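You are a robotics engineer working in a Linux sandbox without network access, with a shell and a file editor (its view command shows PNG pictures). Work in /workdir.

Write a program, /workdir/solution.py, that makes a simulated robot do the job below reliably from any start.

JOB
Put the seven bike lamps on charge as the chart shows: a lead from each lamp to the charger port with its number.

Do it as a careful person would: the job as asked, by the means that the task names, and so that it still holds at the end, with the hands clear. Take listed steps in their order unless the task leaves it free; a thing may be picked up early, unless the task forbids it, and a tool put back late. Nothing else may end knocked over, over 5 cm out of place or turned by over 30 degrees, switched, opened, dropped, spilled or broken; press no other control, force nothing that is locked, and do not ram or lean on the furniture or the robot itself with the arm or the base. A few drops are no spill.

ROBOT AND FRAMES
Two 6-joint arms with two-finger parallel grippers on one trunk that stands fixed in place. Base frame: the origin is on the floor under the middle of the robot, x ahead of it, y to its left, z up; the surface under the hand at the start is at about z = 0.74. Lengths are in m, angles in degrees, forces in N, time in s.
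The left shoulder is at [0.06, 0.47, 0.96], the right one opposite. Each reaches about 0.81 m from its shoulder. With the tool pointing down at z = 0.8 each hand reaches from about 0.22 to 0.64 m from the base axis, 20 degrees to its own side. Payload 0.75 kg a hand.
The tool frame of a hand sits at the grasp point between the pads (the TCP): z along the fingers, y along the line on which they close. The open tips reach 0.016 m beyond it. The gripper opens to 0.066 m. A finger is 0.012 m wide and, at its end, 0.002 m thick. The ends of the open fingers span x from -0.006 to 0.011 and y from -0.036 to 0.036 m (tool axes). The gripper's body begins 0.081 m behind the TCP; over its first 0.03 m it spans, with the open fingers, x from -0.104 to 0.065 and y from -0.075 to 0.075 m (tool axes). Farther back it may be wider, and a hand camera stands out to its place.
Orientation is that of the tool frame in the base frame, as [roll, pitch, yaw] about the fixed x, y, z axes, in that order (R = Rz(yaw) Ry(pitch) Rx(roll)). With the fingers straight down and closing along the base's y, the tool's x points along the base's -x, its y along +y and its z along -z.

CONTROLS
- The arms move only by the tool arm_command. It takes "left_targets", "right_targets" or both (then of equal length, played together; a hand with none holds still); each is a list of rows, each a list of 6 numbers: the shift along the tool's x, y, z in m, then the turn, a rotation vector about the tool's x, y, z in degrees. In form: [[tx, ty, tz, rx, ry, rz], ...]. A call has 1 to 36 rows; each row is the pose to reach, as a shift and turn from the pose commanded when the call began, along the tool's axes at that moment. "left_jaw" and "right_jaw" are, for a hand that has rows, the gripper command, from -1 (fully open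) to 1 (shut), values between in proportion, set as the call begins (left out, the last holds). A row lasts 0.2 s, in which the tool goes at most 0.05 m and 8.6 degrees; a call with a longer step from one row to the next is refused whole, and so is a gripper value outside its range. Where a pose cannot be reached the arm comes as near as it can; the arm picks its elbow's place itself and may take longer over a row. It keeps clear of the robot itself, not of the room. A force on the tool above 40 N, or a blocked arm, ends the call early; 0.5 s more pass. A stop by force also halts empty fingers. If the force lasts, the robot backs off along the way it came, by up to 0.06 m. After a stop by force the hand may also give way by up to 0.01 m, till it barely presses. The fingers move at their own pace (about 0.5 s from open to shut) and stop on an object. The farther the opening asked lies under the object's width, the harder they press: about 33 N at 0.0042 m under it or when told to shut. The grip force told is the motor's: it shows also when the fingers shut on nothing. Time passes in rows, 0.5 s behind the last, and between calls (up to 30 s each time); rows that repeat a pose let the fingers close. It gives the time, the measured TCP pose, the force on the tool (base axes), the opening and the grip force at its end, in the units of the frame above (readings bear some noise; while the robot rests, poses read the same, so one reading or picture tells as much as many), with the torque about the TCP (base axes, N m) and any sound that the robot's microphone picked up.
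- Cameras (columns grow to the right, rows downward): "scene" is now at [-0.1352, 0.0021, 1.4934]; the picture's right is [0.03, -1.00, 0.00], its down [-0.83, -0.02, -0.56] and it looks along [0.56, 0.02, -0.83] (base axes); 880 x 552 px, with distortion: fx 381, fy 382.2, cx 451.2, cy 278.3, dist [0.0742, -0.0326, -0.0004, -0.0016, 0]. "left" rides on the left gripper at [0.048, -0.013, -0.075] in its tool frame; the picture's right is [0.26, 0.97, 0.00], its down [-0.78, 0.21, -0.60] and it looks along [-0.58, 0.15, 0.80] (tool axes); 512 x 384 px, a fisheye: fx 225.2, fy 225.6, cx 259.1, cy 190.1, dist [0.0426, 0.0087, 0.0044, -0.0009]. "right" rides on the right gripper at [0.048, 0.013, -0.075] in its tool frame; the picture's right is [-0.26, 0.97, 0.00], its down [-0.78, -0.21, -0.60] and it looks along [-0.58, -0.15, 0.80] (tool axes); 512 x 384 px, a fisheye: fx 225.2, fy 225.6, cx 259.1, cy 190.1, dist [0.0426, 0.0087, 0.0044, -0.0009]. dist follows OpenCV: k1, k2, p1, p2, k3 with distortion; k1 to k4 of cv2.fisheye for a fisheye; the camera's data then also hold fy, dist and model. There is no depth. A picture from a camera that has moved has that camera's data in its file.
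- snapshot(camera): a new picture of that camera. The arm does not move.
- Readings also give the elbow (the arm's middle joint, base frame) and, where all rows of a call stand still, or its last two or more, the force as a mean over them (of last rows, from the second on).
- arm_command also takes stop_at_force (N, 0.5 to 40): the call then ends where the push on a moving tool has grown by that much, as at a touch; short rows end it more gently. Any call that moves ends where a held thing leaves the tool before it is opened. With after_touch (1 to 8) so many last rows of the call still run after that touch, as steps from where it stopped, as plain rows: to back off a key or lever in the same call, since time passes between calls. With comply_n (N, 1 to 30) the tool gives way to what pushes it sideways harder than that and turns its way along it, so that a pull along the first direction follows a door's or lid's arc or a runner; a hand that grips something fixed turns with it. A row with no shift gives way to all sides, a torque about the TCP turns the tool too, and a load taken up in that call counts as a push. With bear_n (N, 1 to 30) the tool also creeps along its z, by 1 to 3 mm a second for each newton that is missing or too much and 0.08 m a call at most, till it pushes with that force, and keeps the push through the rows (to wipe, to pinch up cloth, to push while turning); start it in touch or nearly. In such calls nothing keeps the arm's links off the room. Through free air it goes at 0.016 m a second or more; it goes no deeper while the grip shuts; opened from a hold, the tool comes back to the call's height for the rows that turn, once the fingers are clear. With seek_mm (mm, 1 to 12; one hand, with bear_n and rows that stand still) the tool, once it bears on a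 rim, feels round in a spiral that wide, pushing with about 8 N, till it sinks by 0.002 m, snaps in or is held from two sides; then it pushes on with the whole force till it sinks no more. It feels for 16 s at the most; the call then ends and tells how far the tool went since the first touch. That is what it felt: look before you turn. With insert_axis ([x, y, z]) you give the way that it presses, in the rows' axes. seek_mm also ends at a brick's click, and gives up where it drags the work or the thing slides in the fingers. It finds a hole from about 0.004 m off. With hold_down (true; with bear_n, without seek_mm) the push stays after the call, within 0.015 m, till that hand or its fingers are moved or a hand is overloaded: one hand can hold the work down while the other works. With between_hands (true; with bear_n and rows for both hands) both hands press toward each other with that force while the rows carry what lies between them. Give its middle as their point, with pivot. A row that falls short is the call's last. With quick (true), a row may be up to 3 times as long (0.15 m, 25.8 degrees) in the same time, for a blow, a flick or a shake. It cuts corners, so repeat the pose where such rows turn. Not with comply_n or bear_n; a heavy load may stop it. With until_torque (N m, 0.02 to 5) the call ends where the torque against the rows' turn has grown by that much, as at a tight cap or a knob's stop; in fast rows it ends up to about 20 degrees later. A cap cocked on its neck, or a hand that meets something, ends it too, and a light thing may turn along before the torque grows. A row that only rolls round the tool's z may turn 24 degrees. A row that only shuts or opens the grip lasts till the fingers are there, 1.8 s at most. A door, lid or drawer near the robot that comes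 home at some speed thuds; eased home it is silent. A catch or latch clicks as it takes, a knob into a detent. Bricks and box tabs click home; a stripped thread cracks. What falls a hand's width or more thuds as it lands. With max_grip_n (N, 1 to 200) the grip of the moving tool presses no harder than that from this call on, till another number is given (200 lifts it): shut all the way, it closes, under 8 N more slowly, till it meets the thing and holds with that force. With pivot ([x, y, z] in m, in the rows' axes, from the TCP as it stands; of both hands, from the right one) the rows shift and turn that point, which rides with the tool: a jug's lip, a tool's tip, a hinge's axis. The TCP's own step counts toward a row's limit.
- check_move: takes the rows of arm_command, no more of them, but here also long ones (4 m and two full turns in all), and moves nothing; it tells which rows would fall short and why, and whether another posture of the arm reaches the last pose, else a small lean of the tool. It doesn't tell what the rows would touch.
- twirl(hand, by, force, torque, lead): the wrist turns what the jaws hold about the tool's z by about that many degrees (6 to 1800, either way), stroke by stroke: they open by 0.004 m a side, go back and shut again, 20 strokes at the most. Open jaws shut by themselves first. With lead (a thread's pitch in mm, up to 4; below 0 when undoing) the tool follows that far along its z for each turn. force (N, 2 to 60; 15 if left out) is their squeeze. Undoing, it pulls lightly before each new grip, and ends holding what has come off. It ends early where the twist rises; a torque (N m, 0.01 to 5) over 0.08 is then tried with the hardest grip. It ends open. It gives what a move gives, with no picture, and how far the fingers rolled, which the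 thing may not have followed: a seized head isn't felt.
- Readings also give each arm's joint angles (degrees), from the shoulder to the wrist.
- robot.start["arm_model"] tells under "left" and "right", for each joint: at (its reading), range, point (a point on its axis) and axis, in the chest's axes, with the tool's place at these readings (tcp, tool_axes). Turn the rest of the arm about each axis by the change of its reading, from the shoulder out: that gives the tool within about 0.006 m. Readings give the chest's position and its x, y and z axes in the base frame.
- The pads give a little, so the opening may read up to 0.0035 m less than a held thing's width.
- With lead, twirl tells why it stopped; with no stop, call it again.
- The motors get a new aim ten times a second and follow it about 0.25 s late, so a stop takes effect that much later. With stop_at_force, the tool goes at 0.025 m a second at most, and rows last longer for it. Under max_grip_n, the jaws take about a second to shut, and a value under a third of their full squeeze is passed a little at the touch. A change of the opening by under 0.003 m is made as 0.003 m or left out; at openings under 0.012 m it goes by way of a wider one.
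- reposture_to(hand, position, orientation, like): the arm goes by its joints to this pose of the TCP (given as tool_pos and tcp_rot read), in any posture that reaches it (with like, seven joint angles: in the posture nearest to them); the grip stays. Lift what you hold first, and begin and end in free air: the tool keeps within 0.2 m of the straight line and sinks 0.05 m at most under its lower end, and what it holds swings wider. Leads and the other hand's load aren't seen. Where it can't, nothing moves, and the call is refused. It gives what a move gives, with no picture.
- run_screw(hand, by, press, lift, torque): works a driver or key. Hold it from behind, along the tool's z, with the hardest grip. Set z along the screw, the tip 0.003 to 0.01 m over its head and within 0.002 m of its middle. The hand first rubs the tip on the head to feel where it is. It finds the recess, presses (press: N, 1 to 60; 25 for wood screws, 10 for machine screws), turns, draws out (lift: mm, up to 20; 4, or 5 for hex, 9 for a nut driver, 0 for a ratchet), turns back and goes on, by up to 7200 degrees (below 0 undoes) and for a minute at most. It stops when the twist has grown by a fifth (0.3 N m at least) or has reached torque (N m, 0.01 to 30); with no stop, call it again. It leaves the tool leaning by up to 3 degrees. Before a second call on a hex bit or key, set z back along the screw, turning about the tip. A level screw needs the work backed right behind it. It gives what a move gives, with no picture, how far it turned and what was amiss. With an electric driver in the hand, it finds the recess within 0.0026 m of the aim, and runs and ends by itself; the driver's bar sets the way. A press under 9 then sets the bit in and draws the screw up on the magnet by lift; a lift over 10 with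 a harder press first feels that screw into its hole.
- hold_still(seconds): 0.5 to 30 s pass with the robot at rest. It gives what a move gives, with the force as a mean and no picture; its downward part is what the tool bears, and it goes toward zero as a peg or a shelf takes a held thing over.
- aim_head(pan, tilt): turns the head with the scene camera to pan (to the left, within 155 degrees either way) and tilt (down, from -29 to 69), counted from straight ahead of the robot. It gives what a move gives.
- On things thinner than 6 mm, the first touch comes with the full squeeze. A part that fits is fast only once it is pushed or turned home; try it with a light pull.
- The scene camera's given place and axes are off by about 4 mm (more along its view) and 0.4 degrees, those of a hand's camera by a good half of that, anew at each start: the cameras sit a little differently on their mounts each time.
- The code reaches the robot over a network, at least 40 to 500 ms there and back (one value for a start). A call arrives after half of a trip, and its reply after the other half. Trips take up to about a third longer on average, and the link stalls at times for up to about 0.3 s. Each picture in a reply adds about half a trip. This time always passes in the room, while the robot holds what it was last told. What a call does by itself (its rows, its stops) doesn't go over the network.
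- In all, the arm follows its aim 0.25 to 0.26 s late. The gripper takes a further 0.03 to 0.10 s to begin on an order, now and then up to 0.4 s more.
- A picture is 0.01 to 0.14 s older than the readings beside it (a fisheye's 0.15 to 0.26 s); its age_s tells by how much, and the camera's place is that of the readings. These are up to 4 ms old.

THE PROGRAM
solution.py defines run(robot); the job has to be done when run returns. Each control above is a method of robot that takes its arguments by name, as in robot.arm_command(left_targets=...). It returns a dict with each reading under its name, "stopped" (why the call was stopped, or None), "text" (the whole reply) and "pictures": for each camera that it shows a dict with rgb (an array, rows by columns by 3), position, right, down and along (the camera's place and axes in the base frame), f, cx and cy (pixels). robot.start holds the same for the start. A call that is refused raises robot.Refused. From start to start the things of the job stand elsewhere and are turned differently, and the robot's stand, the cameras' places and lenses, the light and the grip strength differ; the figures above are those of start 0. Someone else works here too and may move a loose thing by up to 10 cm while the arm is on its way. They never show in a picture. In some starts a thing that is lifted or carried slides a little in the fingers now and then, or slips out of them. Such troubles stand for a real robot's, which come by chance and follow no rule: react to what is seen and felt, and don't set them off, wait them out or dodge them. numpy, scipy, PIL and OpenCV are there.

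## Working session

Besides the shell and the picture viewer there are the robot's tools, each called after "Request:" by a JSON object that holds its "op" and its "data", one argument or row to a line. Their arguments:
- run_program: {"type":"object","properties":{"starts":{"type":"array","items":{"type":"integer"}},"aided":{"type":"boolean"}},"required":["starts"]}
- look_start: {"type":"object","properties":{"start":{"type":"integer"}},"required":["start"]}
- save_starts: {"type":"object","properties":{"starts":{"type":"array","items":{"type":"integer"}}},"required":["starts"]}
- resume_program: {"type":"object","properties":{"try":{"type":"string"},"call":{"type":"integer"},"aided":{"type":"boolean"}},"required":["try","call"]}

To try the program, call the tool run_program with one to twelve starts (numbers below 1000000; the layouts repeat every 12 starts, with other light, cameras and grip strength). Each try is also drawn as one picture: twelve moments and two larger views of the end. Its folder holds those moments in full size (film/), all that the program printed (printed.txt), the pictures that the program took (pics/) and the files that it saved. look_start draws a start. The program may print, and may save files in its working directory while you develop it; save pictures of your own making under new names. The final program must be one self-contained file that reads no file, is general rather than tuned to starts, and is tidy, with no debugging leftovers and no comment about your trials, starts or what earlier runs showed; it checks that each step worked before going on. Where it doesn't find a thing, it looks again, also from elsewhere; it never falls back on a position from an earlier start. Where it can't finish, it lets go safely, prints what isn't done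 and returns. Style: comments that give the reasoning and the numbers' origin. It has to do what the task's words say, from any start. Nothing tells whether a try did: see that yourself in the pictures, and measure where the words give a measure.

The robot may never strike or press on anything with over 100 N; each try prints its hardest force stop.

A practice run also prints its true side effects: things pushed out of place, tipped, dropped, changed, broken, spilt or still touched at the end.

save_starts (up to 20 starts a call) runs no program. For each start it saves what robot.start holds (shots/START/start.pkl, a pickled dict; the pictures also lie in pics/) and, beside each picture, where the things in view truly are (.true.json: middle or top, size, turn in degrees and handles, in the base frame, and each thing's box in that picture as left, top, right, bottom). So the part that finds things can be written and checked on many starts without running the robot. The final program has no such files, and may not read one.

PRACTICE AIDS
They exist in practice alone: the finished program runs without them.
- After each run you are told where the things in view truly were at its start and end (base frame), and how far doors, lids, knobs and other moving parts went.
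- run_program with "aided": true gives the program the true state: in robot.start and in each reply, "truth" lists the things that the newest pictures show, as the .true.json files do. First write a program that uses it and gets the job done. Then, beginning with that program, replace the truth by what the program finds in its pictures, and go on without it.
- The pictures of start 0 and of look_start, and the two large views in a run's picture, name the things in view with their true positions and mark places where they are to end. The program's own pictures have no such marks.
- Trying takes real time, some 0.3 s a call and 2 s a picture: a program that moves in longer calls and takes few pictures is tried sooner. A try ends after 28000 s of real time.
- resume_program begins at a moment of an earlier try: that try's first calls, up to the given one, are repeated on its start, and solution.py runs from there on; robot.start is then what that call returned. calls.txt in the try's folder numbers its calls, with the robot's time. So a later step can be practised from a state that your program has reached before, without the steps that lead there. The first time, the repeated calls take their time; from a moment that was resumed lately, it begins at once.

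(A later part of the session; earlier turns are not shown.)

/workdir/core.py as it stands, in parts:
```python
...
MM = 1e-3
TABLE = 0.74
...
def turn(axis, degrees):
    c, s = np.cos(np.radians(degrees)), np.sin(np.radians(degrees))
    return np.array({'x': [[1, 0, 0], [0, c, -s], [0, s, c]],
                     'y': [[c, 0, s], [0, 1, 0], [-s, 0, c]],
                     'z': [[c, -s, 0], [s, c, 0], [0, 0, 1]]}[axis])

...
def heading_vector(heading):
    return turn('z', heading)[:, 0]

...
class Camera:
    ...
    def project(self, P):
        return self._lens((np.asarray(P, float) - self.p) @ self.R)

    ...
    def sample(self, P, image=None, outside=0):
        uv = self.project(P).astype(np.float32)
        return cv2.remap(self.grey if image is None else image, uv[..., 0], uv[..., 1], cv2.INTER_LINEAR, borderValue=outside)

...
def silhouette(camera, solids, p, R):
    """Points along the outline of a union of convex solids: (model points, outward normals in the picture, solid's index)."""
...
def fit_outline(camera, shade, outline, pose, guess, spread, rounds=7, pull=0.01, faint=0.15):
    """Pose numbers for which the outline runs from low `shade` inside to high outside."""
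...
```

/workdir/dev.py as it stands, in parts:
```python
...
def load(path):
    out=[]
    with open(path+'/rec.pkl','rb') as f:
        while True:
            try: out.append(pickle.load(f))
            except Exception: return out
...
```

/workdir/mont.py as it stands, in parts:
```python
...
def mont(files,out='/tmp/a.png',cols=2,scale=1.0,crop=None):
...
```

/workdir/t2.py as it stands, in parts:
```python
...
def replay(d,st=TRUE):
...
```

```bash
cd /workdir && cat core.py
```

```text
import copy
import numpy as np
import cv2
from scipy.optimize import least_squares
from scipy.spatial.transform import Rotation

MM = 1e-3
TABLE = 0.74

# ---------------------------------------------------------------- geometry
def turn(axis, degrees):
    c, s = np.cos(np.radians(degrees)), np.sin(np.radians(degrees))
    return np.array({'x': [[1, 0, 0], [0, c, -s], [0, s, c]],
                     'y': [[c, 0, s], [0, 1, 0], [-s, 0, c]],
                     'z': [[c, -s, 0], [s, c, 0], [0, 0, 1]]}[axis])

def from_rotvec(degrees):
    return cv2.Rodrigues(np.radians(np.asarray(degrees, float)))[0]

def to_rotvec(R):
    return Rotation.from_matrix(R).as_rotvec(degrees=True)

def attitude(heading, lean):
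    return turn('z', heading) @ turn('y', -lean) @ np.diag([-1.0, 1.0, -1.0])

def heading_vector(heading):
    return turn('z', heading)[:, 0]

def wrap(degrees):
    return (degrees + 180.0) % 360.0 - 180.0

UP = np.array([0.0, 0.0, 1.0])
SHOULDER = {'left': np.array([0.06, 0.47, 0.96]), 'right': np.array([0.06, -0.47, 0.96])}
UPPER_ARM, CRANK, FOREARM, WRIST = 0.306, 11.31, 0.300, 0.200

def forward(side, q):
    base = turn('z', q[0])
    elbow = SHOULDER[side] + base @ turn('y', q[1] + CRANK)[:, 2] * UPPER_ARM
    fore = base @ turn('y', q[1] + q[2])
    R = fore @ turn('z', q[3]) @ turn('y', q[4]) @ turn('z', q[5])
    return elbow + fore[:, 2] * FOREARM + R[:, 2] * WRIST, R

def inverse(side, p, R):
    w = p - R[:, 2] * WRIST - SHOULDER[side]
    azimuth = np.degrees(np.arctan2(w[1], w[0]))
    e = np.arccos(np.clip((w @ w - UPPER_ARM ** 2 - FOREARM ** 2) / (2 * UPPER_ARM * FOREARM), -1, 1))
    s = np.arctan2(np.hypot(w[0], w[1]), w[2]) - np.arctan2(FOREARM * np.sin(e), UPPER_ARM + FOREARM * np.cos(e))
    e, s = np.degrees(e), np.degrees(s)
    M = (turn('z', azimuth) @ turn('y', s + e)).T @ R
    wrist = np.degrees([np.arctan2(M[1, 2], M[0, 2]), np.arccos(np.clip(M[2, 2], -1, 1)), np.arctan2(M[2, 1], -M[2, 0])])
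    return np.r_[azimuth, s - CRANK, e + CRANK, wrist]

class Camera:
    def __init__(self, picture):
        self.rgb = picture['rgb']
        self.grey = self.rgb.astype(np.float32).mean(2)
        self.p = np.array(picture['position'], float)
        u, _, vt = np.linalg.svd(np.array([picture['right'], picture['down'], picture['along']], float).T)
        self.R = u @ vt
        self.f = np.array([picture['f'], picture['fy']])
        self.c = np.array([picture['cx'], picture['cy']])
        self.k = np.array(picture['dist'], float)
        self.fisheye = picture['model'] == 'fisheye'

    def placed(self, p, R):
        other = copy.copy(self)
        other.p, other.R = p, R
        return other

    def _lens(self, X):
        k = self.k
        if self.fisheye:
            r = np.hypot(X[..., 0], X[..., 1]) + 1e-12
            t = np.arctan2(r, X[..., 2])
            t2 = t * t
            gain = t * (1 + t2 * (k[0] + t2 * (k[1] + t2 * (k[2] + t2 * k[3])))) / r
            return X[..., :2] * gain[..., None] * self.f + self.c
        x, y = X[..., 0] / X[..., 2], X[..., 1] / X[..., 2]
        r2 = np.minimum(x * x + y * y, 2.2)
        gain = 1 + r2 * (k[0] + r2 * (k[1] + r2 * k[4]))
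        return np.stack([x * gain + 2 * k[2] * x * y + k[3] * (r2 + 2 * x * x),
                         y * gain + k[2] * (r2 + 2 * y * y) + 2 * k[3] * x * y], -1) * self.f + self.c

    def project(self, P):
        return self._lens((np.asarray(P, float) - self.p) @ self.R)

    def rays(self, uv):
        uv = np.asarray(uv, float)
        m, k = (uv - self.c) / self.f, self.k
        if self.fisheye:
            d = np.linalg.norm(m, axis=-1) + 1e-12
            t = d
            for _ in range(10):
                t2 = t * t
                t = d / (1 + t2 * (k[0] + t2 * (k[1] + t2 * (k[2] + t2 * k[3]))))
            v = np.concatenate([m * (np.sin(t) / d)[..., None], np.cos(t)[..., None]], -1)
        else:
            v = np.concatenate([m, np.ones_like(m[..., :1])], -1)
            for _ in range(10):
                v[..., :2] += (uv - self._lens(v)) / self.f
        return v @ self.R.T

    def on_plane(self, uv, point, normal):
        v = self.rays(uv)
        return self.p + v * (((point - self.p) @ normal) / (v @ normal))[..., None]

    def sample(self, P, image=None, outside=0):
        uv = self.project(P).astype(np.float32)
        return cv2.remap(self.grey if image is None else image, uv[..., 0], uv[..., 1], cv2.INTER_LINEAR, borderValue=outside)

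# ---------------------------------------------------------------- outlines
def silhouette(camera, solids, p, R):
    """Points along the outline of a union of convex solids: (model points, outward normals in the picture, solid's index)."""
    hulls = []
    for cloud in solids:
        uv = camera.project(p + cloud @ R.T)
        ring = cv2.convexHull(uv.astype(np.float32), returnPoints=False)[:, 0]
        ring = np.r_[ring, ring[0]]
        side = np.diff(uv[ring], axis=0)
        length = np.linalg.norm(side, axis=1) + 1e-9
        hulls.append((cloud[ring], uv[ring], np.stack([side[:, 1], -side[:, 0]], 1) / length[:, None], np.r_[0, np.cumsum(length)]))
    spacing = sum(h[3][-1] for h in hulls) / 110
    parts = []
    for k, (corners, uv, normals, run) in enumerate(hulls):
        s = np.arange(spacing / 2, run[-1], spacing)
        i = np.searchsorted(run, s) - 1
        t = ((s - run[i]) / (run[i + 1] - run[i]))[:, None]
        at = uv[i] + t * (uv[i + 1] - uv[i])
        free = np.ones(len(s), bool)
        for other in hulls[:k] + hulls[k + 1:]:
            free &= np.einsum('nma,ma->nm', at[:, None] - other[1][None, :-1], other[2]).max(1) > 0.8
        parts.append(((corners[i] + t * (corners[i + 1] - corners[i]))[free], normals[i][free], np.full(free.sum(), k)))
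    return [np.concatenate(column) for column in zip(*parts)]

def fit_outline(camera, shade, outline, pose, guess, spread, rounds=7, pull=0.01, faint=0.15):
    """Pose numbers for which the outline runs from low `shade` inside to high outside."""
    rng = np.random.default_rng(0)
    guess, spread = np.array(guess, float), np.array(spread, float)
    x, root = guess, np.diag(spread)
    for round_ in range(rounds):
        if round_ % 2 == 0:
            points, normals, weights = outline(*pose(x))
            def pixels(x):
                p, R = pose(x)
                return camera.project(p + points @ R.T)
            x0, base = x, pixels(x)
            slope = np.stack([(pixels(x + d) - base).ravel() for d in np.diag(spread) * 0.1]) / (0.1 * spread[:, None])
            near = np.round(base).astype(int).clip(0, np.array(shade.shape[::-1]) - 1)
            level = faint * np.percentile(np.abs(shade[near[:, 1], near[:, 0]]), 80) + 2
        tries = np.vstack([x, x + rng.standard_normal((400 if round_ < 2 else 150, len(x))) @ root])
        uv = base + ((tries - x0) @ slope).reshape(len(tries), -1, 2)
        reach = np.clip(0.6 * np.linalg.norm(root @ slope) / np.sqrt(2 * len(base)), 1.0, 3.0)
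        inner, outer = (cv2.remap(shade, (uv + s * reach * normals).astype(np.float32), None, cv2.INTER_LINEAR) for s in (-1, 1))
        edge = (outer - inner) / np.hypot(outer - inner, level)
        match = edge @ weights / weights.sum()
        best = np.argsort(pull * (((tries - guess) / spread) ** 2).sum(1) - match)[:20]
        rank = np.linspace(1, 0.1, 20) ** 2
        x = rank @ tries[best] / rank.sum()
        root = np.linalg.cholesky(np.cov(tries[best].T) * 1.3 + 0.1 * root.T @ root).T
    return x, match[best[0]], edge[best[0]]

def finger_outline(gap):
    t = np.linspace(0, 1, 14)[:, None]
    rear, front = np.array([8.1, gap / 2 / MM + 0.1, 16.5]), np.array([-1.8, gap / 2 / MM - 0.2, 15.9])
    corners = [rear + 25 * np.array([0.2, 0.43, -1]), rear, front, front + 25 * np.array([-0.34, 0.09, -1])]
    edges = [a + (b - a) * (0.08 + 0.84 * t) for a, b in zip(corners, corners[1:])]
    return [edge * [1, side, 1] * MM for side in (1, -1) for edge in edges]

def find_mount(camera, gap):
    """`camera` is given in tool axes. Its shift (mm, own axes) that puts the fingers where it sees them."""
    edges = finger_outline(gap)
    normals = []
    for k, edge in enumerate(edges):
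        along = np.gradient(camera.project(edge), axis=0)
        normals.append((-1 if k < 3 else 1) * along[:, ::-1] * [1, -1] / np.linalg.norm(along, axis=1)[:, None])
    points, normals = np.vstack(edges), np.vstack(normals)
    shift, match, _ = fit_outline(camera, cv2.GaussianBlur(camera.grey, (0, 0), 0.7), lambda p, R: (points, normals, np.ones(len(points))),
                                  lambda x: (-camera.R @ x * MM, np.eye(3)), [0, 0, 0], [1.6, 1.6, 3.5], rounds=10, pull=0.003, faint=0.5)
    return camera.R @ shift, match

# ---------------------------------------------------------------- station
PORT_Z, LAMP_Z = 30 * MM, 52 * MM
PORTS = np.array([[0, (3 - k) * 32 * MM, PORT_Z] for k in range(7)])
LAMPS = np.array([[0, y * MM, LAMP_Z] for y in (360, 300, 240, 180, -180, -240, -300)])
DIGITS = PORTS + np.array([[0, y, z] for y, z in ((.2, 18.7), (.5, 19), (-.5, 19.3), (-.5, 19.2), (.2, 19.6), (.4, 19.1), (-.2, 21.1))]) * MM
MARKS = np.vstack([PORTS, LAMPS, DIGITS])
MARK_SIZE = np.array([[13, 5.5]] * 7 + [[5.5, 5.5]] * 4 + [[9.5, 4]] * 3 + [[10, 14]] * 7) * MM

class Station:
    def __init__(self, x, y, heading):
        self.origin, self.heading = np.array([x, y, TABLE]), heading
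        self.R = turn('z', heading)
        self.inward = self.R[:, 0]

    def world(self, local):
        return self.origin + np.asarray(local, float) @ self.R.T

    def local(self, world):
        return (np.asarray(world, float) - self.origin) @ self.R

def dark_marks(camera, station, margin, step=0.5 * MM):
    Y, Z = np.meshgrid(np.arange(-0.33 - margin, 0.39 + margin, step), np.arange(0.016 - margin, 0.070 + margin, step))
    face = camera.sample(station.world(np.stack([np.zeros_like(Y), Y, Z], -1)))
    size = int(10 * MM / step) | 1
    ground = cv2.morphologyEx(face, cv2.MORPH_CLOSE, np.ones((size, size), np.uint8))
    shade = face / np.maximum(ground, 1)
    count, labels, stats, _ = cv2.connectedComponentsWithStats(((shade < 0.62) & (ground > 35)).astype(np.uint8))
    found = []
    for i in range(1, count):
        x, y, w, h, area = stats[i]
        if not (2 * MM < w * step < 19 * MM and 1.5 * MM < h * step < 21 * MM):
            continue
        box = np.s_[max(y - 5, 0):y + h + 5, max(x - 5, 0):x + w + 5]
        blob = (labels[box] == i).astype(np.uint8)
        rim = cv2.dilate(blob, np.ones((5, 5), np.uint8))
        ring = cv2.dilate(rim, np.ones((3, 3), np.uint8)) > rim
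        if np.percentile(face[box][ring], 8) < 0.62 * np.median(ground[box][blob > 0]):
            continue
        weight = rim * np.clip(0.85 - shade[box], 0, 0.5)
        centre = [0, (weight * Y[box]).sum() / weight.sum(), (weight * Z[box]).sum() / weight.sum()]
        found.append(np.r_[camera.project(station.world(centre)), w * step, h * step])
    return np.array(found).reshape(-1, 4)

def find_station(camera):
    X, Y = np.meshgrid(np.arange(0.36, 0.74, 2 * MM), np.arange(-0.55, 0.60, 2 * MM), indexing='ij')
    ground = cv2.morphologyEx(camera.grey, cv2.MORPH_CLOSE, np.ones((5, 5), np.uint8))
    shade = 1 - camera.grey / np.maximum(ground, 40)
    best = (-1e9,)
    for heading in np.arange(-15, 15.1, 1.0):
        probes = np.vstack([MARKS[:14], MARKS[:14] + [0, 10 * MM, 0], MARKS[:14] - [0, 10 * MM, 0], PORTS - [0, 0, 10 * MM]])
        probes[14:21, 1] += 6 * MM; probes[28:35, 1] -= 6 * MM
        weights = np.r_[np.ones(14), -0.5 * np.ones(28), -np.ones(7)]
        if heading == -15:
            layers = {z: camera.sample(np.stack([X, Y, np.full_like(X, TABLE + z)], -1), shade) for z in set(probes[:, 2])}
        score = np.zeros_like(X)
        for point, weight in zip(probes @ turn('z', heading).T, weights):
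            shift = np.float32([[1, 0, -point[1] / (2 * MM)], [0, 1, -point[0] / (2 * MM)]])
            score += weight * cv2.warpAffine(layers[point[2]], shift, X.shape[::-1])
        i = np.unravel_index(score.argmax(), score.shape)
        best = max(best, (score[i], X[i], Y[i], heading))
    smooth = cv2.GaussianBlur(shade, (0, 0), 0.6)
    fit = least_squares(lambda s: 1 - camera.sample(Station(*s).world(MARKS[None, :14]), smooth)[0].astype(float), best[1:],
                        diff_step=None, x_scale=[MM, MM, 0.2], jac=lambda s: np.stack([(
                            camera.sample(Station(*(s - d)).world(MARKS[None, :14]), smooth)[0] - camera.sample(Station(*(s + d)).world(MARKS[None, :14]), smooth)[0]) / (2 * d.sum()) for d in np.diag([MM, MM, 0.2])], 1).astype(float))
    return Station(*fit.x), best[0]

# ---------------------------------------------------------------- arm calibration
class ArmModel:
    SPREAD = np.r_[[1.5, 1.2, 1.5, 3, 2, 3], [2.5] * 3, [0.3] * 3, [5, 5, 1]]
    PLAY = np.array([0.12, 0.1, 0.15, 0.25, 0.25, 0.25])

    def __init__(self, side, start):
        self.side = side
        p, R = read_pose(start, side)
        camera = Camera(start['pictures'][side])
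        self.mount_p, self.mount_R = R.T @ (camera.p - p), R.T @ camera.R
        self.x = np.zeros(21)
        self.P = np.diag(np.r_[self.SPREAD, self.PLAY] ** 2)

    def see_fingers(self, raw, gap):
        shift, match = find_mount(raw.placed(self.mount_p, self.mount_R), gap)
        if match > 0.5:
            self.x[6:9] = shift
            self.P[6:9, 6:9] = np.eye(3) * 0.4 ** 2
        return match > 0.5

    def joints_of(self, camera):
        R = camera.R @ self.mount_R.T
        return inverse(self.side, camera.p - R @ self.mount_p, R)

    def tool(self, q, x=None):
        x = self.x if x is None else x
        p, R = forward(self.side, q + x[:6] + x[15:])
        return p + x[12:15] * MM, R

    def mount(self, x=None):
        x = self.x if x is None else x
        return self.mount_p + x[6:9] * MM, from_rotvec(x[9:12]) @ self.mount_R

    def camera(self, camera, q, x=None):
        (p, R), (mp, mR) = self.tool(q, x), self.mount(x)
        return camera.placed(p + R @ mp, R @ mR)

    def joints_for(self, p, R):
        return inverse(self.side, p - self.x[12:15] * MM, R) - self.x[:6] - self.x[15:]

    def reading_for(self, p, R):
        return forward(self.side, self.joints_for(p, R))

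    def moved(self, keep):
        self.x[15:] *= keep
        self.P[15:] *= keep
        self.P[:, 15:] *= keep
        self.P[15:, 15:] += np.diag(self.PLAY ** 2) * (1 - keep ** 2)

    def linearise(self, predict, x):
        base = predict(x)
        return base, np.stack([(predict(x + d) - base) / 0.01 for d in np.eye(21) * 0.01], -1)

    def update(self, predict, seen, noise):
        x, weight = self.x.copy(), np.ones(len(seen))
        for i in range(5):
            base, J = self.linearise(predict, x)
            if i > 1:
                weight = 1 / (1 + (np.linalg.norm(seen - base, axis=1) / (2.5 * noise)) ** 2)
            H = J.reshape(-1, 21)
            K = np.linalg.solve(H @ self.P @ H.T + np.diag(np.repeat(noise ** 2 / weight, 2)), H @ self.P).T
            x = self.x + K @ ((seen - base).ravel() + H @ (x - self.x))
        return x, self.P - K @ H @ self.P, np.linalg.norm(seen - predict(x), axis=1)

    def register(self, raw, q, station, skip=(), least=1):
        use = np.array([i for i in range(len(MARKS)) if i not in skip])
        points = station.world(MARKS[use])
        base, J = self.linearise(lambda x: self.camera(raw, q, x).project(points), self.x)
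        rough = np.sqrt(np.einsum('nai,ij,naj->n', J, self.P, J)).min() > 6
        found = dark_marks(self.camera(raw, q), station, 0.04 if rough else 0.006)
        if len(found) < least:
            return []
        fits = (np.abs(found[None, :, 2:] - MARK_SIZE[use, None]) < MARK_SIZE[use, None] * (0.4 if rough else 0.2) + 1.6 * MM).all(2)
        best = (0, [])
        spread = np.einsum('nai,ij,mbj->namb', J, self.P, J)
        for i, j in zip(*np.nonzero(fits)):
            pairs, cost = self._grow(i, j, base, spread, found[:, :2], fits, 1.0 if rough else 0.35)
            best = max(best, (len(pairs) - cost / 14, pairs))
        if len(best[1]) < least:
            return []
        i, j = np.array(best[1]).T
        noise = np.where(use[i] >= 14, 0.4, 0.2)
        x, P, miss = self.update(lambda x: self.camera(raw, q, x).project(points[i]), found[j, :2], noise)
        good = miss < 4 * noise
        if good.sum() < max(least, 0.6 * len(i)):
            return []
        self.x, self.P = x, (P + P.T) / 2
        return sorted(use[i[good]].tolist())

    @staticmethod
    def _grow(i, j, base, spread, seen, fits, noise):
        n = len(base)
        at, C, fits = base.copy(), spread.reshape(2 * n, 2 * n).copy(), fits.copy()
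        pairs, cost = [], 0.0
        while True:
            S = C.reshape(n, 2, n, 2)[np.arange(n), :, np.arange(n)] + noise ** 2 * np.eye(2)
            gap = seen[None] - at[:, None]
            d2 = np.einsum('nma,nab,nmb->nm', gap, np.linalg.inv(S), gap)
            if pairs:
                rank = np.where(fits & (d2 < 12), d2 + np.log(np.linalg.det(S))[:, None], np.inf)
                i, j = np.unravel_index(rank.argmin(), rank.shape)
                if np.isinf(rank[i, j]):
                    return pairs, cost
            elif d2[i, j] > 20:
                return [], 0.0
            K = C[:, 2 * i:2 * i + 2] @ np.linalg.inv(S[i])
            at, C = at + (K @ gap[i, j]).reshape(n, 2), C - K @ C[2 * i:2 * i + 2]
            fits[i], fits[:, j] = False, False
            pairs.append((i, j))
            cost += d2[i, j]

def read_pose(reply, side):
    return np.array(reply[side + '_tool_pos'], float), Rotation.from_euler('xyz', reply[side + '_tcp_rot'], degrees=True).as_matrix()


def jacobian(side, q, point):
    """Metres of `point` (tool axes) per degree of each joint."""
    def at(q):
        p, R = forward(side, q)
        return p + R @ point
    return np.stack([(at(q + d) - at(q)) / 0.01 for d in np.eye(6) * 0.01], 1)

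class Hand:
    GIVE = np.array([0.65, 0.2, 0.22, 0.65, 0.45, 4.0])

    def __init__(self, robot, side, station):
        self.robot, self.side, self.station = robot, side, station
        self.model = ArmModel(side, robot.start)
        self.reply = robot.start
        self.aim = read_pose(robot.start, side)
        self.sag = np.array([0, -0.2, 0, 0, 0, 0.0])
        self.drag = np.array([0.13, 0.65, 0.5, 0.25, 0.3, 0.25])
        self.filled = set()

    def joints(self):
        return inverse(self.side, *read_pose(self.reply, self.side))

    def pose(self):
        return self.model.tool(self.joints())

    def force(self):
        return np.array(self.reply[self.side + '_wrist_force'])

    def gap(self):
        return self.reply[self.side + '_finger_gap']

    def send(self, poses, gap=None, **options):
        if gap is not None:
            options[self.side + '_jaw'] = float(1 - gap / 0.033)
        (p0, R0), before = self.aim, self.joints()
        rows = [np.r_[R0.T @ (p - p0), to_rotvec(R0.T @ R)].tolist() for p, R in poses]
        self.reply = self.robot.arm_command(**{self.side + '_targets': rows}, **options)
        self.aim = read_pose(self.reply, self.side) if 'now the measured' in self.reply['text'] else poses[-1]
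        self.model.moved(np.exp(-np.abs(self.joints() - before).max() / 25) ** 1.0 * 0.98)
        return self.reply

    def move(self, *poses, step=0.03, hold=1, learn=True, **options):
        q = start = self.joints()
        lag = inverse(self.side, *self.aim) - q
        way = np.zeros(6)
        rows, (pa, Ra) = [], self.pose()
        for p, R in poses:
            turn_ = to_rotvec(Ra.T @ R)
            n = int(max(1, np.ceil(np.linalg.norm(p - pa) / step), np.ceil(np.linalg.norm(turn_) / 6)))
            for i in range(1, n + 1):
                goal = self.model.joints_for(pa + (p - pa) * i / n, Ra @ from_rotvec(turn_ * i / n))
                moves = np.abs(goal - q) > 0.03
                way = np.where(moves, np.sign(goal - q), way)
                lag = np.where(moves, self.sag + way * self.drag, lag)
                q = np.where(moves, goal, q)
                rows.append(forward(self.side, q + lag))
            pa, Ra = p, R
        self.send(rows + rows[-1:] * hold, **options)
        if learn and not self.reply['stopped']:
            miss = np.clip(q - self.joints(), -0.6, 0.6) * (way != 0)
            self.sag += 0.5 * miss
            self.drag = np.maximum(self.drag + 0.15 * miss * way, 0.05)
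        return self.reply

    def look(self, least=1):
        reply = self.robot.snapshot(camera=self.side)
        self.truth = reply.get('truth')
        raw = Camera(reply['pictures'][self.side])
        q = self.model.joints_of(raw)
        self.marks = self.model.register(raw, q, self.station, self.filled, least)
        self.camera, self.at = self.model.camera(raw, q), self.model.tool(q)
        return self.camera
```

```bash
cd /workdir && cat exp2.py dev.py t2.py solution.py mont.py
```

```text
from core import *
import os
np.set_printoptions(precision=1,suppress=True,linewidth=190)
TRUE=Station(0.5205,0.010,0)
def calibrate(h):
    sg=1 if h.side=='left' else -1; st=h.station; n=0
    h.model.see_fingers(Camera(h.robot.start['pictures'][h.side]),h.gap())
    for (x,y,z,hd,ln) in ((-.05,.11,.115,-10,40),(-.055,.02,.085,-10,42),(-.03,.25,.13,0,12)):
        h.move((st.world([x,sg*y,z]),attitude(sg*hd,ln)),gap=0.066); h.look(least=9 if not n else 2); n+=len(h.marks); print('cal',h.robot.n,len(h.marks),end=' ')
    for (x,y,z,hd,ln) in ((-.06,.30,.18,0,0),(-.06,.18,.18,0,0),(-.09,.06,.18,0,8)):
        h.move((st.world([x,sg*y,z]),attitude(sg*hd,ln))); h.look(); print('sur',h.robot.n,len(h.marks),end=' ')
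    print(h.model.x[:15])
def park(h):
    h.move((np.array([0.33,0.36 if h.side=='left' else -0.36,0.93]),attitude(0,0)))
def near(h,p,name):
    T=[t for t in h.truth if t['name']==name]; t=min(T,key=lambda t:np.linalg.norm(np.array(t['centre'])[:2]-p[:2])); return np.array(t['centre']),t['yaw']+90,t
HEEL=np.array([8.1,0,16.3])*MM
def grip_pose(c,hd,lean,ahead):
    R=attitude(hd,lean); d=heading_vector(hd); return np.r_[c[:2],TABLE]+d*(ahead-0.005*np.cos(np.radians(lean))-0.005*np.tan(np.radians(lean))*0.5)-R@HEEL,R,d
def grasp(h,c,hd,name,lean,width,ahead=0.003):
    g,R,d=grip_pose(c,hd,lean,ahead)
    h.move((g+UP*0.07-d*0.03,R),(g+UP*0.025-d*0.005,R),gap=width+0.016); h.look()
    print('hover',h.robot.n,(h.at[0]-(g+UP*0.025-d*0.005))*1000,h.marks)
    c,hd,t=near(h,c,name); g,R,d=grip_pose(c,hd,lean,ahead)
    h.move((g+UP*0.008,R),(g-UP*0.002,R),step=0.01,learn=False); print('down',h.robot.n,(h.pose()[0]-g)*1000,h.force())
    h.send([h.aim]*3,gap=0); h.look(); c2,hd2,t=near(h,c,name); print('shut',h.robot.n,(h.at[0]-g)*1000,h.gap(),t['centre'],t['yaw'],t['tilt'],h.marks)
    c2[2]=TABLE+t['size'][1]/2
    p,Rt=h.at; tip=Rt.T@(c2+heading_vector(hd2)*t['size'][2]/2-p); ax=Rt.T@heading_vector(hd2); print('tip',tip*1000,ax*100)
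    h.move((g+UP*0.05,R)); h.look(); t=near(h,c,name)[2]; print('lift',h.robot.n,(h.at[0]-g)*1000,t['centre'],t['yaw'],t['tilt'])
    h.g=g,R; return tip,np.degrees(np.arctan2(ax[2],-ax[0]))
def approach(h,tip,lean,sock,off=(0,0,0),dists=(0.02,0.012,0.007,0.003)):
    st=h.station; R=attitude(st.heading,lean); T=st.world(sock+np.array(off)*MM); d=st.inward
    for i,dist in enumerate(dists):
        goal=T-d*dist-R@tip
        h.move(*([(goal-d*0.03+UP*0.025,R)] if i==0 else []),(goal,R))
        if i in (0,len(dists)-1): h.look()
        p,Rt=h.pose(); print('appr',h.robot.n,(p+Rt@tip-(T-d*dist))*1000,to_rotvec(Rt@R.T),h.marks)
def rep(h,tag,tip,sock,name,look=True):
    if look: h.look()
    st=h.station; t=near(h,st.world(sock),name)[2]; p,R=h.pose()
    print(tag,h.robot.n,'t',h.reply['time'],(st.local(p+R@tip)-sock)*1000,h.force(),t['centre'],t['yaw'],t['tilt'],h.reply['stopped'],[l for l in h.reply['text'].split('\n') if 'ound' in l or 'click' in l or 'since' in l or 'hear' in l])
"""Development only: records every call and reply, and can replay an earlier record up to a call."""
import pickle, time
class Stop(BaseException): pass
def load(path):
    out=[]
    with open(path+'/rec.pkl','rb') as f:
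        while True:
            try: out.append(pickle.load(f))
            except Exception: return out
class Refused(Exception): pass
class Recorder:
    def __init__(s,robot,replay=None,upto=10**9,save=True):
        s.robot=robot; s.old=load(replay) if replay else None; s.upto=upto if replay else 0; s.n=0; s.k=0
        s.Refused=robot.Refused if robot else Refused
        s.start=s.old[0][2] if replay else robot.start
        s.f=open('rec.pkl','wb') if save else None; s.put(('start',{},s.start,0))
    def put(s,e):
        if s.f: pickle.dump(e,s.f); s.f.flush()
    def __getattr__(s,name):
        def call(**k):
            if s.n<s.upto:
                s.k+=1
                if s.k>=len(s.old): raise Stop()
                e=s.old[s.k]
                if e[0]!=name: print('REPLAY MISMATCH',s.k,name,e[0]); raise Stop()
                s.put(e); s.n+=1
                if isinstance(e[2],str): raise s.Refused(e[2])
                return e[2]
            if s.robot is None: raise Stop()
            t=time.time(); s.n+=1
            try: r=getattr(s.robot,name)(**k)
            except s.Refused as x:
                s.put((name,k,str(x),0)); raise
            s.put((name,k,r,time.time()-t)); return r
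        return call
from core import *; import dev; from mont import mont
np.set_printoptions(precision=1,suppress=True,linewidth=200)
TRUE=Station(0.5205,0.010,0)
def replay(d,st=TRUE):
    R=dev.load(d); s=R[0][2]; M={}; out={}; n={}; pq={}; last=s
    for side in ('left','right'):
        M[side]=ArmModel(side,s); M[side].see_fingers(Camera(s['pictures'][side]),s[side+'_finger_gap']); n[side]=0
    for i,e in enumerate(R):
        if e[0]=='arm_command' and isinstance(e[2],dict): last=e[2]
        if e[0]=='snapshot' and e[1]['camera']!='scene':
            side=e[1]['camera']; m=M[side]; c=Camera(e[2]['pictures'][side]); q=m.joints_of(c)
            if side in pq: m.moved(np.exp(-np.abs(pq[side]-q).max()/25)*0.95)
            pq[side]=q; k=m.register(c,q,st,(),9 if not n[side] else 1); n[side]+=len(k)
            out[i]=dict(cam=m.camera(c,q),tool=m.tool(q),marks=k,truth=e[2].get('truth'),side=side,x=m.x.copy(),gap=last[side+'_finger_gap'],mount=m.mount())
    return out,R
def overlay(o,st=TRUE):
    im=cv2.resize((255*(o['cam'].rgb/255.)**0.7).astype(np.uint8),None,fx=2,fy=2,interpolation=cv2.INTER_CUBIC)
    for i,u in enumerate(o['cam'].project(st.world(MARKS))): cv2.circle(im,tuple(np.round(u*2+.5).astype(int)),3,(0,255,0) if i in o['marks'] else (255,0,0),1)
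    return im[::-1,::-1].copy()
if __name__=='__main__':
    ims=[]
    for d in ('009_start15','009_start12'):
        out,R=replay('runs/'+d)
        for i,o in out.items(): print(i,o['marks'],o['x'][:15])
        if d.endswith('15'): ims+=[overlay(out[i]) for i in (5,7,9,18)]
    mont(ims,cols=2,scale=0.75)
import sys; sys.path.insert(0,'/workdir')
from exp2 import *; import dev, builtins
def run(robot):
    robot=dev.Recorder(robot); st=TRUE
    L,Rr=Hand(robot,'left',st),Hand(robot,'right',st)
    park(Rr); park(L); robot.snapshot(camera='scene')
    calibrate(Rr); park(Rr); calibrate(L); h=L
    name,lean,width,sock='small flat plug',10,0.013,LAMPS[2]
    c,hd,t=near(h,np.array([0.42,0.2]),name)
    tip,ln=grasp(h,c,hd,name,lean,width,0.0015); tip[1]=0
    approach(h,tip,ln,sock,dists=(0.02,0.01))
    g,R=h.g; h.move((g+UP*0.06,R),(g+UP*0.002,R)); h.send([h.aim]*3,gap=0.028); h.move((g+UP*0.06,R)); h.look()
    name,lean,width,sock='wide flat plug',20,0.018,PORTS[2]
    c,hd,t=near(h,np.array([0.42,0.24]),name)
    tip,ln=grasp(h,c,hd,name,lean,width); tip[1]=0
    approach(h,tip,ln,sock); rep(h,'near',tip,sock,name,False)
    ax=[float(v) for v in h.aim[1].T@st.inward]
    h.send([h.aim]*3,bear_n=15,seek_mm=3,insert_axis=ax); rep(h,'seek',tip,sock,name)
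    h.send([h.aim]*3,gap=0.025); p,R=h.pose(); h.move((p+UP*0.03-st.inward*0.01,R)); rep(h,'free',tip,sock,name)
    h.move((st.world([-.06,.12,.18]),attitude(0,0)),gap=0.066); h.look()
import sys
from PIL import Image, ImageDraw
def mont(files,out='/tmp/a.png',cols=2,scale=1.0,crop=None):
    ims=[]
    for f in files:
        im=Image.open(f).convert('RGB') if isinstance(f,str) else Image.fromarray(f)
        if crop: im=im.crop(crop)
        im=im.resize((int(im.width*scale),int(im.height*scale)),Image.BICUBIC)
        if isinstance(f,str): ImageDraw.Draw(im).text((3,3),f.split('/')[-1],fill=(255,255,0))
        ims.append(im)
    w=max(i.width for i in ims);h=max(i.height for i in ims)
    W=Image.new('RGB',(w*cols,h*((len(ims)+cols-1)//cols)))
    for k,i in enumerate(ims): W.paste(i,((k%cols)*w,(k//cols)*h))
    W.save(out)
if __name__=='__main__':
    mont(sys.argv[3:],cols=int(sys.argv[1]),scale=float(sys.argv[2]))
```

View /workdir/start0/pics/000_scene.png

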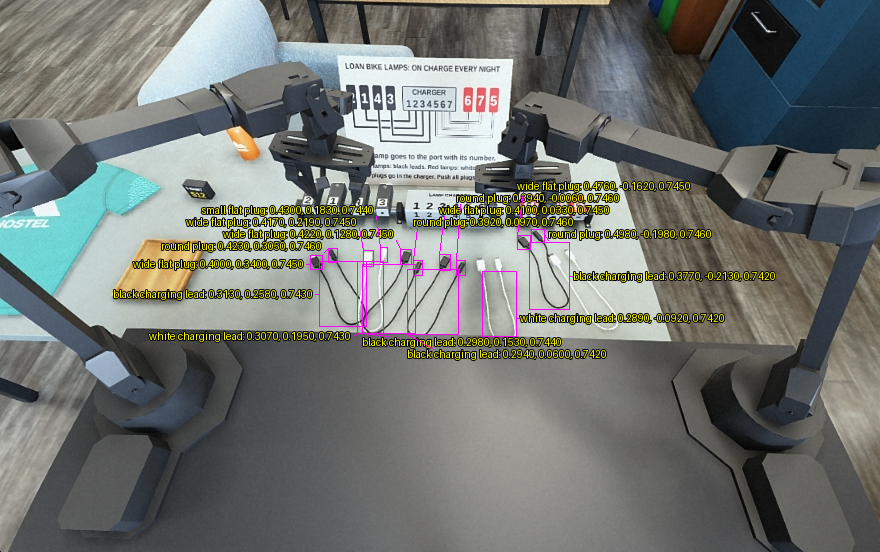

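```bash
cd /workdir && cat > /tmp/v1.py <<'E'
import sys; sys.path.insert(0,'/workdir')
from t2 import *
import pickle
for s in range(24,32):
    out,R=replay('runs/010_start%d'%s)
    for o in out.values(): o['cam'].grey=None
    pickle.dump((out,[ (e[0],e[1],{k:v for k,v in e[2].items() if k!='pictures'}) if isinstance(e[2],dict) else e for e in R]),open('/tmp/rep%d.pkl'%s,'wb'))
    if s==24: mont([out[i]['cam'].rgb[::-1,::-1].copy() for i in (24,26,28,30,33,37,45,48,52,56,58,63)],cols=4,scale=0.9)
E
time python /tmp/v1.py
```

```text
real	0m19.920s
user	0m18.131s
sys	0m2.179s
```

View /tmp/a.png

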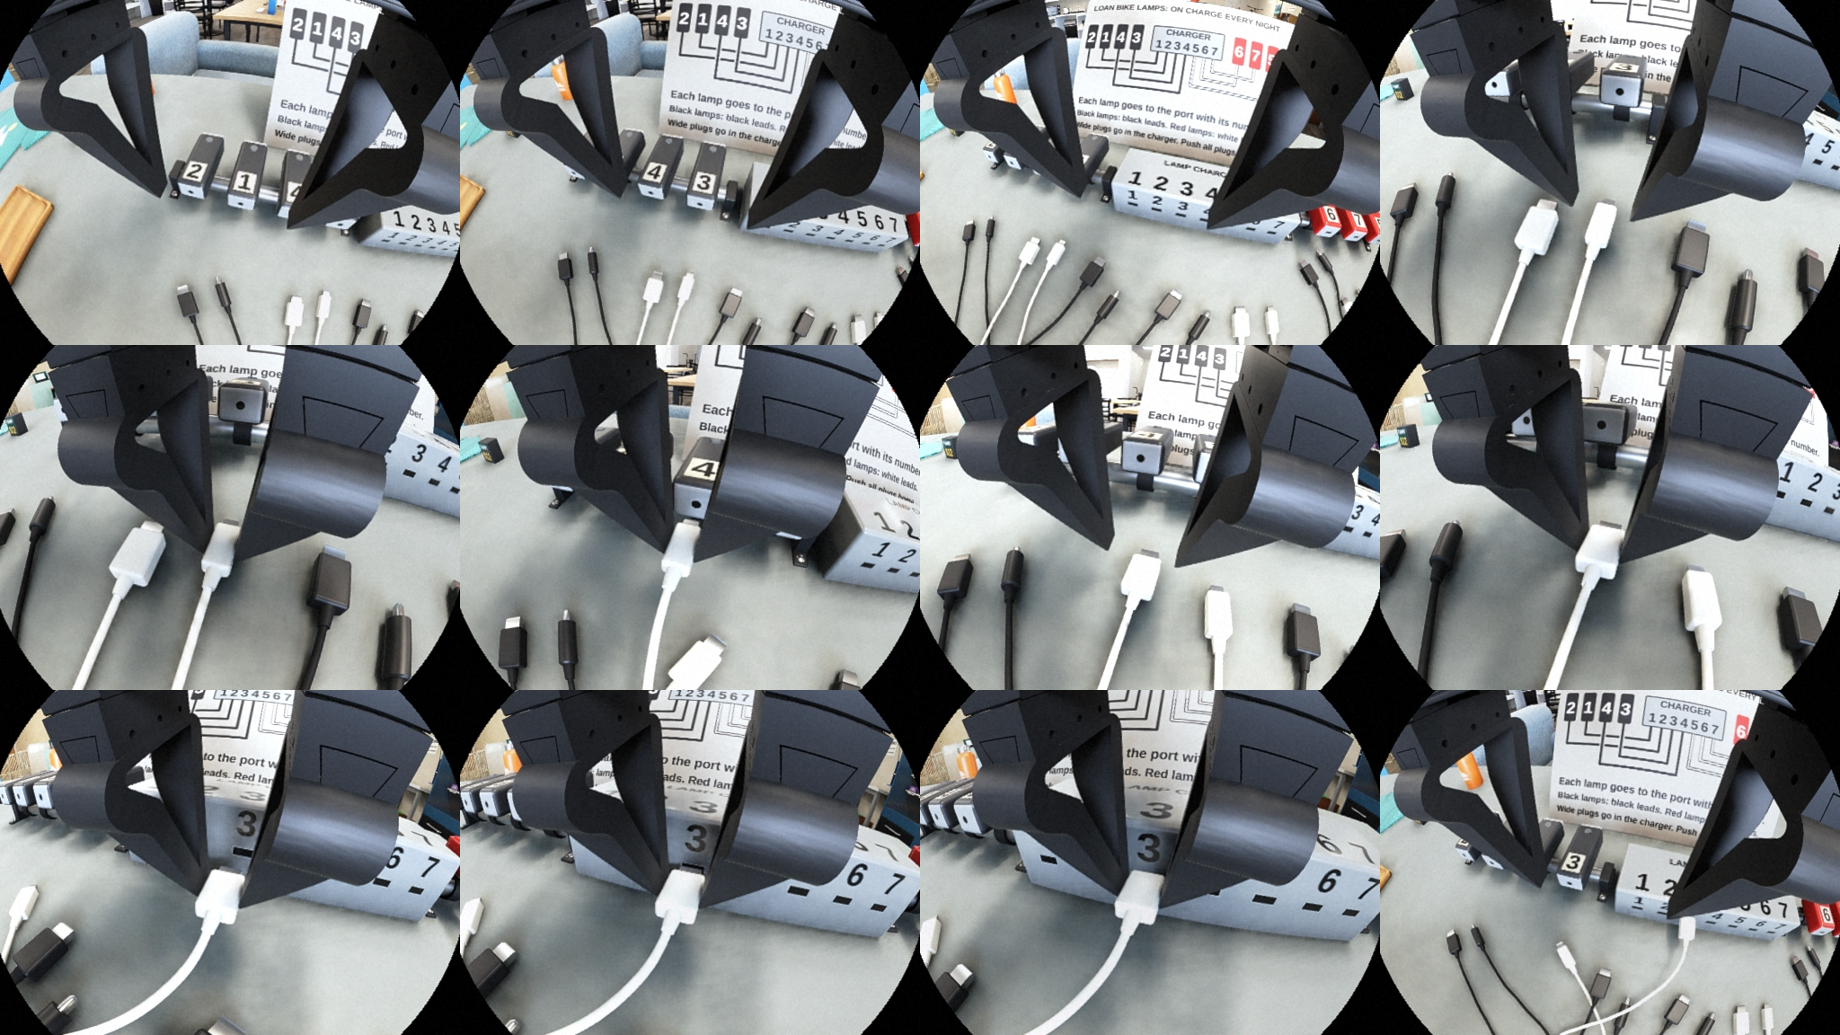

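```bash
cd /workdir && cat > /tmp/v2.py <<'E'
import sys; sys.path.insert(0,'/workdir')
from t2 import *
import pickle
def crop(o,c,hd,z,step=0.125*MM,L=0.036,W=0.016):
    X,Y=np.meshgrid(np.arange(L,-L,-step),np.arange(W,-W,-step),indexing='ij')
    P=np.r_[c[:2],TABLE+z]+np.stack([X,Y,0*X],-1)@turn('z',hd).T
    uv=o['cam'].project(P).astype(np.float32)
    im=cv2.remap(o['cam'].rgb,uv,None,cv2.INTER_CUBIC)
    for k in range(-30,31,5): 
        r=int((L-k*MM)/step); im[r,:10 if k%10 else 20]=(255,0,0)
    for k in range(-15,16,5):
        r=int((W-k*MM)/step); im[:10,r]=(255,0,0)
    return im
ims=[]
for s in (24,25):
    out,R=pickle.load(open('/tmp/rep%d.pkl'%s,'rb'))
    for i in (30,33,45):
        o=out[i]
        for t in o['truth']:
            if 'plug' in t['name']:
                c=np.array(t['centre']); d=np.linalg.norm(c[:2]-o['cam'].p[:2])
                if d<0.06 and c[2]<0.748: ims.append(crop(o,c,t['yaw']+90,t['size'][1]*0.7)); print(s,i,t['name'],t['size'],(c-o['cam'].p)*1000)
mont(ims[:14],cols=7)
E
time python /tmp/v2.py
```

```text
24 33 small flat plug [0.013, 0.009, 0.042] [ 58.5  10.4 -76.6]
25 33 small flat plug [0.013, 0.009, 0.042] [ 53.2 -13.9 -77.1]
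25 45 round plug [0.012, 0.011, 0.046] [  0.9  44.3 -92. ]
real	0m1.028s
user	0m1.061s
sys	0m0.139s
```

View /tmp/a.png

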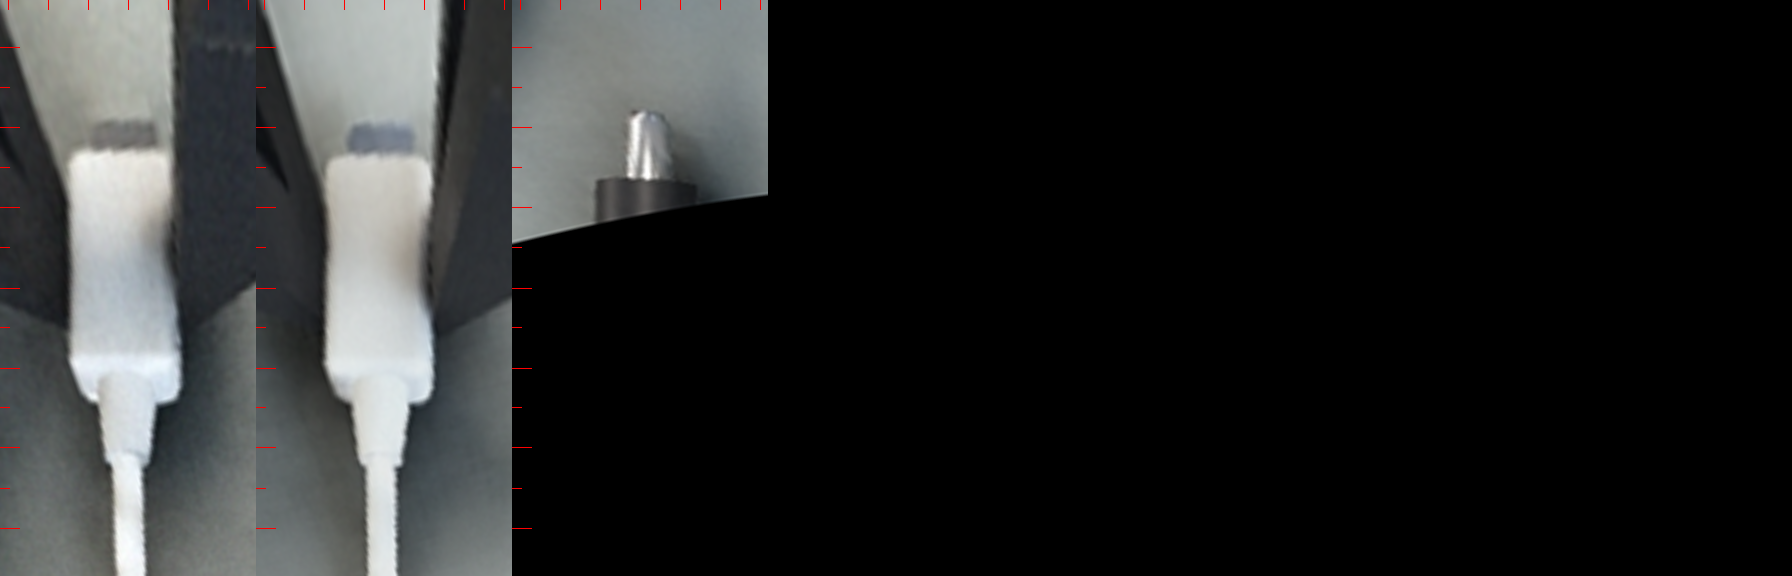

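```bash
cd /workdir && cat > /tmp/v3.py <<'E'
import sys; sys.path.insert(0,'/workdir')
from t2 import *
import pickle
def block(x0,x1,w,h,r):
    a=np.radians([0,30,60,90]); 
    octant=np.array([[np.cos(u)*np.cos(v),np.sin(u)*np.cos(v),np.sin(v)] for v in a[:3] for u in a]+[[0,0,1]])
    signs=np.array([[i,j,k] for i in (1,-1) for j in (1,-1) for k in (1,-1)])
    corner=np.array([x1-x0,w,h])/2-r+r*octant
    return ((signs[:,None]*corner).reshape(-1,3)+[(x0+x1)/2,0,0])*MM
def drum(*rings):
    a=np.radians(np.arange(0,360,15))
    return np.vstack([np.c_[np.full(len(a),x),d/2*np.cos(a),d/2*np.sin(a)] for x,d in rings])*MM
def solids(kind,d):
    L,W,H,r,rl,d0,d1=d
    body=drum((-L/2,W-2*r),(-L/2+r*.3,W-.6*r),(-L/2+r,W),(L/2-r,W),(L/2-r*.3,W-.6*r),(L/2,W-2*r)) if kind=='round' else block(-L/2,L/2,W,H,r)
    return [body,drum((-L/2,d0),(-L/2-rl,d1)),drum((-L/2-rl,3.6),(-L/2-rl-4,3.6))]
D={'wide':[26,18,10,1.5,10,7.5,5.5],'small':[24,13,9,1.5,10,7.5,5.5],'round':[27,12,12,.5,10,7.5,5.5]}
data=[]
src=[pickle.load(open('/tmp/rep%d.pkl'%s,'rb'))[0] for s in range(24,32)]+[replay('runs/009_start%d'%s)[0] for s in (12,13,15,16)]
for n,out in enumerate(src):
    for i in ((30,33,35,45,48,50,26,63) if n<8 else (11,14,16)):
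        if i not in out: continue
        o=out[i]; cam=o['cam']; g=cam.rgb.astype(np.float32)
        for t in o['truth']:
            if 'plug' in t['name']:
                c=np.array(t['centre']); d=np.linalg.norm(c-cam.p)
                uv=cam.project(c+np.outer([-.03,0,.025],heading_vector(t['yaw']+90)))
                if d<0.17 and c[2]<0.748 and (uv[:,1]>5).all() and (uv[:,1]<185).all() and (np.linalg.norm(uv-cam.c,axis=1)<235).all():
                    data.append((t['name'].split()[0],cam,c,t['yaw']+90,cam.sample(c[None,None],g.mean(2))[0,0]>130,n,i))
print(len(data))
def shade(cam,white):
    g=cv2.GaussianBlur(cam.rgb.astype(np.float32).mean(2),(0,0),0.6); return -g if white else g
def outl(cam,S):
    def f(p,R):
        a,b,k=silhouette(cam,S,p,R); return a,b,np.ones(len(a))
    return f
ims=[]
for kind in D:
  for white in (False,True):
    res=[]
    for k,cam,c,hd,w,n,i in data:
        if k!=kind or w!=white: continue
        sh=shade(cam,w); d=np.array(D[kind],float)
        pose=lambda x:(np.r_[c[:2]+x[:2]*MM,TABLE+d[2]/2*MM],turn('z',hd+x[2]))
        x,m,e=fit_outline(cam,sh,outl(cam,solids(kind,d)),pose,[0,0,0],[2,2,3])
        if m>0.55: res.append((cam,sh,c,hd,x,m))
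    if not res: continue
    res=res[:24]
    # joint dimension fit by Gauss-Newton on edge offsets
    d=np.array(D[kind],float); X=np.array([r[4] for r in res])
    for it in range(4):
        A=[];b=[]
        for j,(cam,sh,c,hd,_,m) in enumerate(res):
            def pose(x,d): return np.r_[c[:2]+x[:2]*MM,TABLE+(d[1] if kind=='round' else d[2])/2*MM],turn('z',hd+x[2])
            p,R=pose(X[j],d); S=solids(kind,d); pts,nr,ix=silhouette(cam,S,p,R); uv=cam.project(p+pts@R.T)
            s=np.arange(-2.5,2.51,0.25); prof=cv2.remap(sh,(uv[:,None]+s[None,:,None]*nr[:,None]).astype(np.float32),None,cv2.INTER_CUBIC)
            g=np.maximum(np.diff(prof,axis=1),0)**3; off=(g*(s[1:]-.125)).sum(1)/(g.sum(1)+1e-6); wt=np.clip(np.diff(prof,axis=1).max(1)/5,0,1)/(1+(off/.7)**2)
            def sup(x,d):
                p,R=pose(x,d); S=solids(kind,d); U=[cam.project(p+q@R.T) for q in S]
                return np.array([(U[k]@n).max() for k,n in zip(ix,nr)])
            s0=sup(X[j],d); row=np.zeros((len(uv),7+3*len(res)))
            for a in range(7): row[:,a]=(sup(X[j],d+np.eye(7)[a]*.05)-s0)/.05
            for a in range(3): row[:,7+3*j+a]=(sup(X[j]+np.eye(3)[a]*.05,d)-s0)/.05
            A.append(row*wt[:,None]); b.append(off*wt)
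        A=np.vstack(A+[np.eye(7+3*len(res))*0.3]); b=np.concatenate(b+[np.zeros(7+3*len(res))])
        dx=np.linalg.lstsq(A,b,rcond=None)[0]; d+=dx[:7]; X+=dx[7:].reshape(-1,3)
    loc=np.array([np.r_[turn('z',r[3])[:2,:2].T@x[:2],x[2]] for r,x in zip(res,X)])
    print(kind,white,len(res),np.round(d,2).tolist(),'mean',loc.mean(0),'sd',loc.std(0),'m',np.mean([r[5] for r in res]))
    for (cam,sh,c,hd,_,m),x in list(zip(res,X))[:4]:
        p,R=np.r_[c[:2]+x[:2]*MM,TABLE+(d[1] if kind=='round' else d[2])/2*MM],turn('z',hd+x[2]); pts,nr,ix=silhouette(cam,solids(kind,d),p,R); uv=cam.project(p+pts@R.T)
        c0=np.round(cam.project(p)).astype(int)-45; im=cv2.warpAffine(cam.rgb,np.float32([[4,0,-4*c0[0]],[0,4,-4*c0[1]]]),(360,360),flags=cv2.INTER_CUBIC)
        for u in uv: cv2.circle(im,tuple(np.round((u-c0)*4).astype(int)),1,(255,0,0),-1)
        ims.append(im[::-1,::-1].copy())
mont(ims,cols=4,scale=0.9)
E
time python /tmp/v3.py
```

```text
109
wide False 24 [26.7, 17.87, 10.34, 2.04, 9.93, 9.03, 4.15] mean [ 0.7  0.3 -0.4] sd [0.3 0.6 0.7] m 0.8160588365798574
wide True 24 [27.14, 18.12, 10.36, 2.23, 10.17, 8.1, 4.79] mean [0.9 0.2 0. ] sd [0.4 0.3 0.3] m 0.8527031586484434
small True 24 [27.09, 13.15, 9.39, 2.25, 9.41, 8.75, 4.45] mean [ 2.   0.2 -0.3] sd [0.4 0.3 0.4] m 0.7192558363587893
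round False 11 [26.51, 11.71, 12.0, 0.46, 10.52, 9.46, 3.71] mean [0.2 0.3 0.1] sd [2.  1.3 0.9] m 0.8242724564236713
real	0m9.685s
user	0m10.863s
sys	0m0.603s
```

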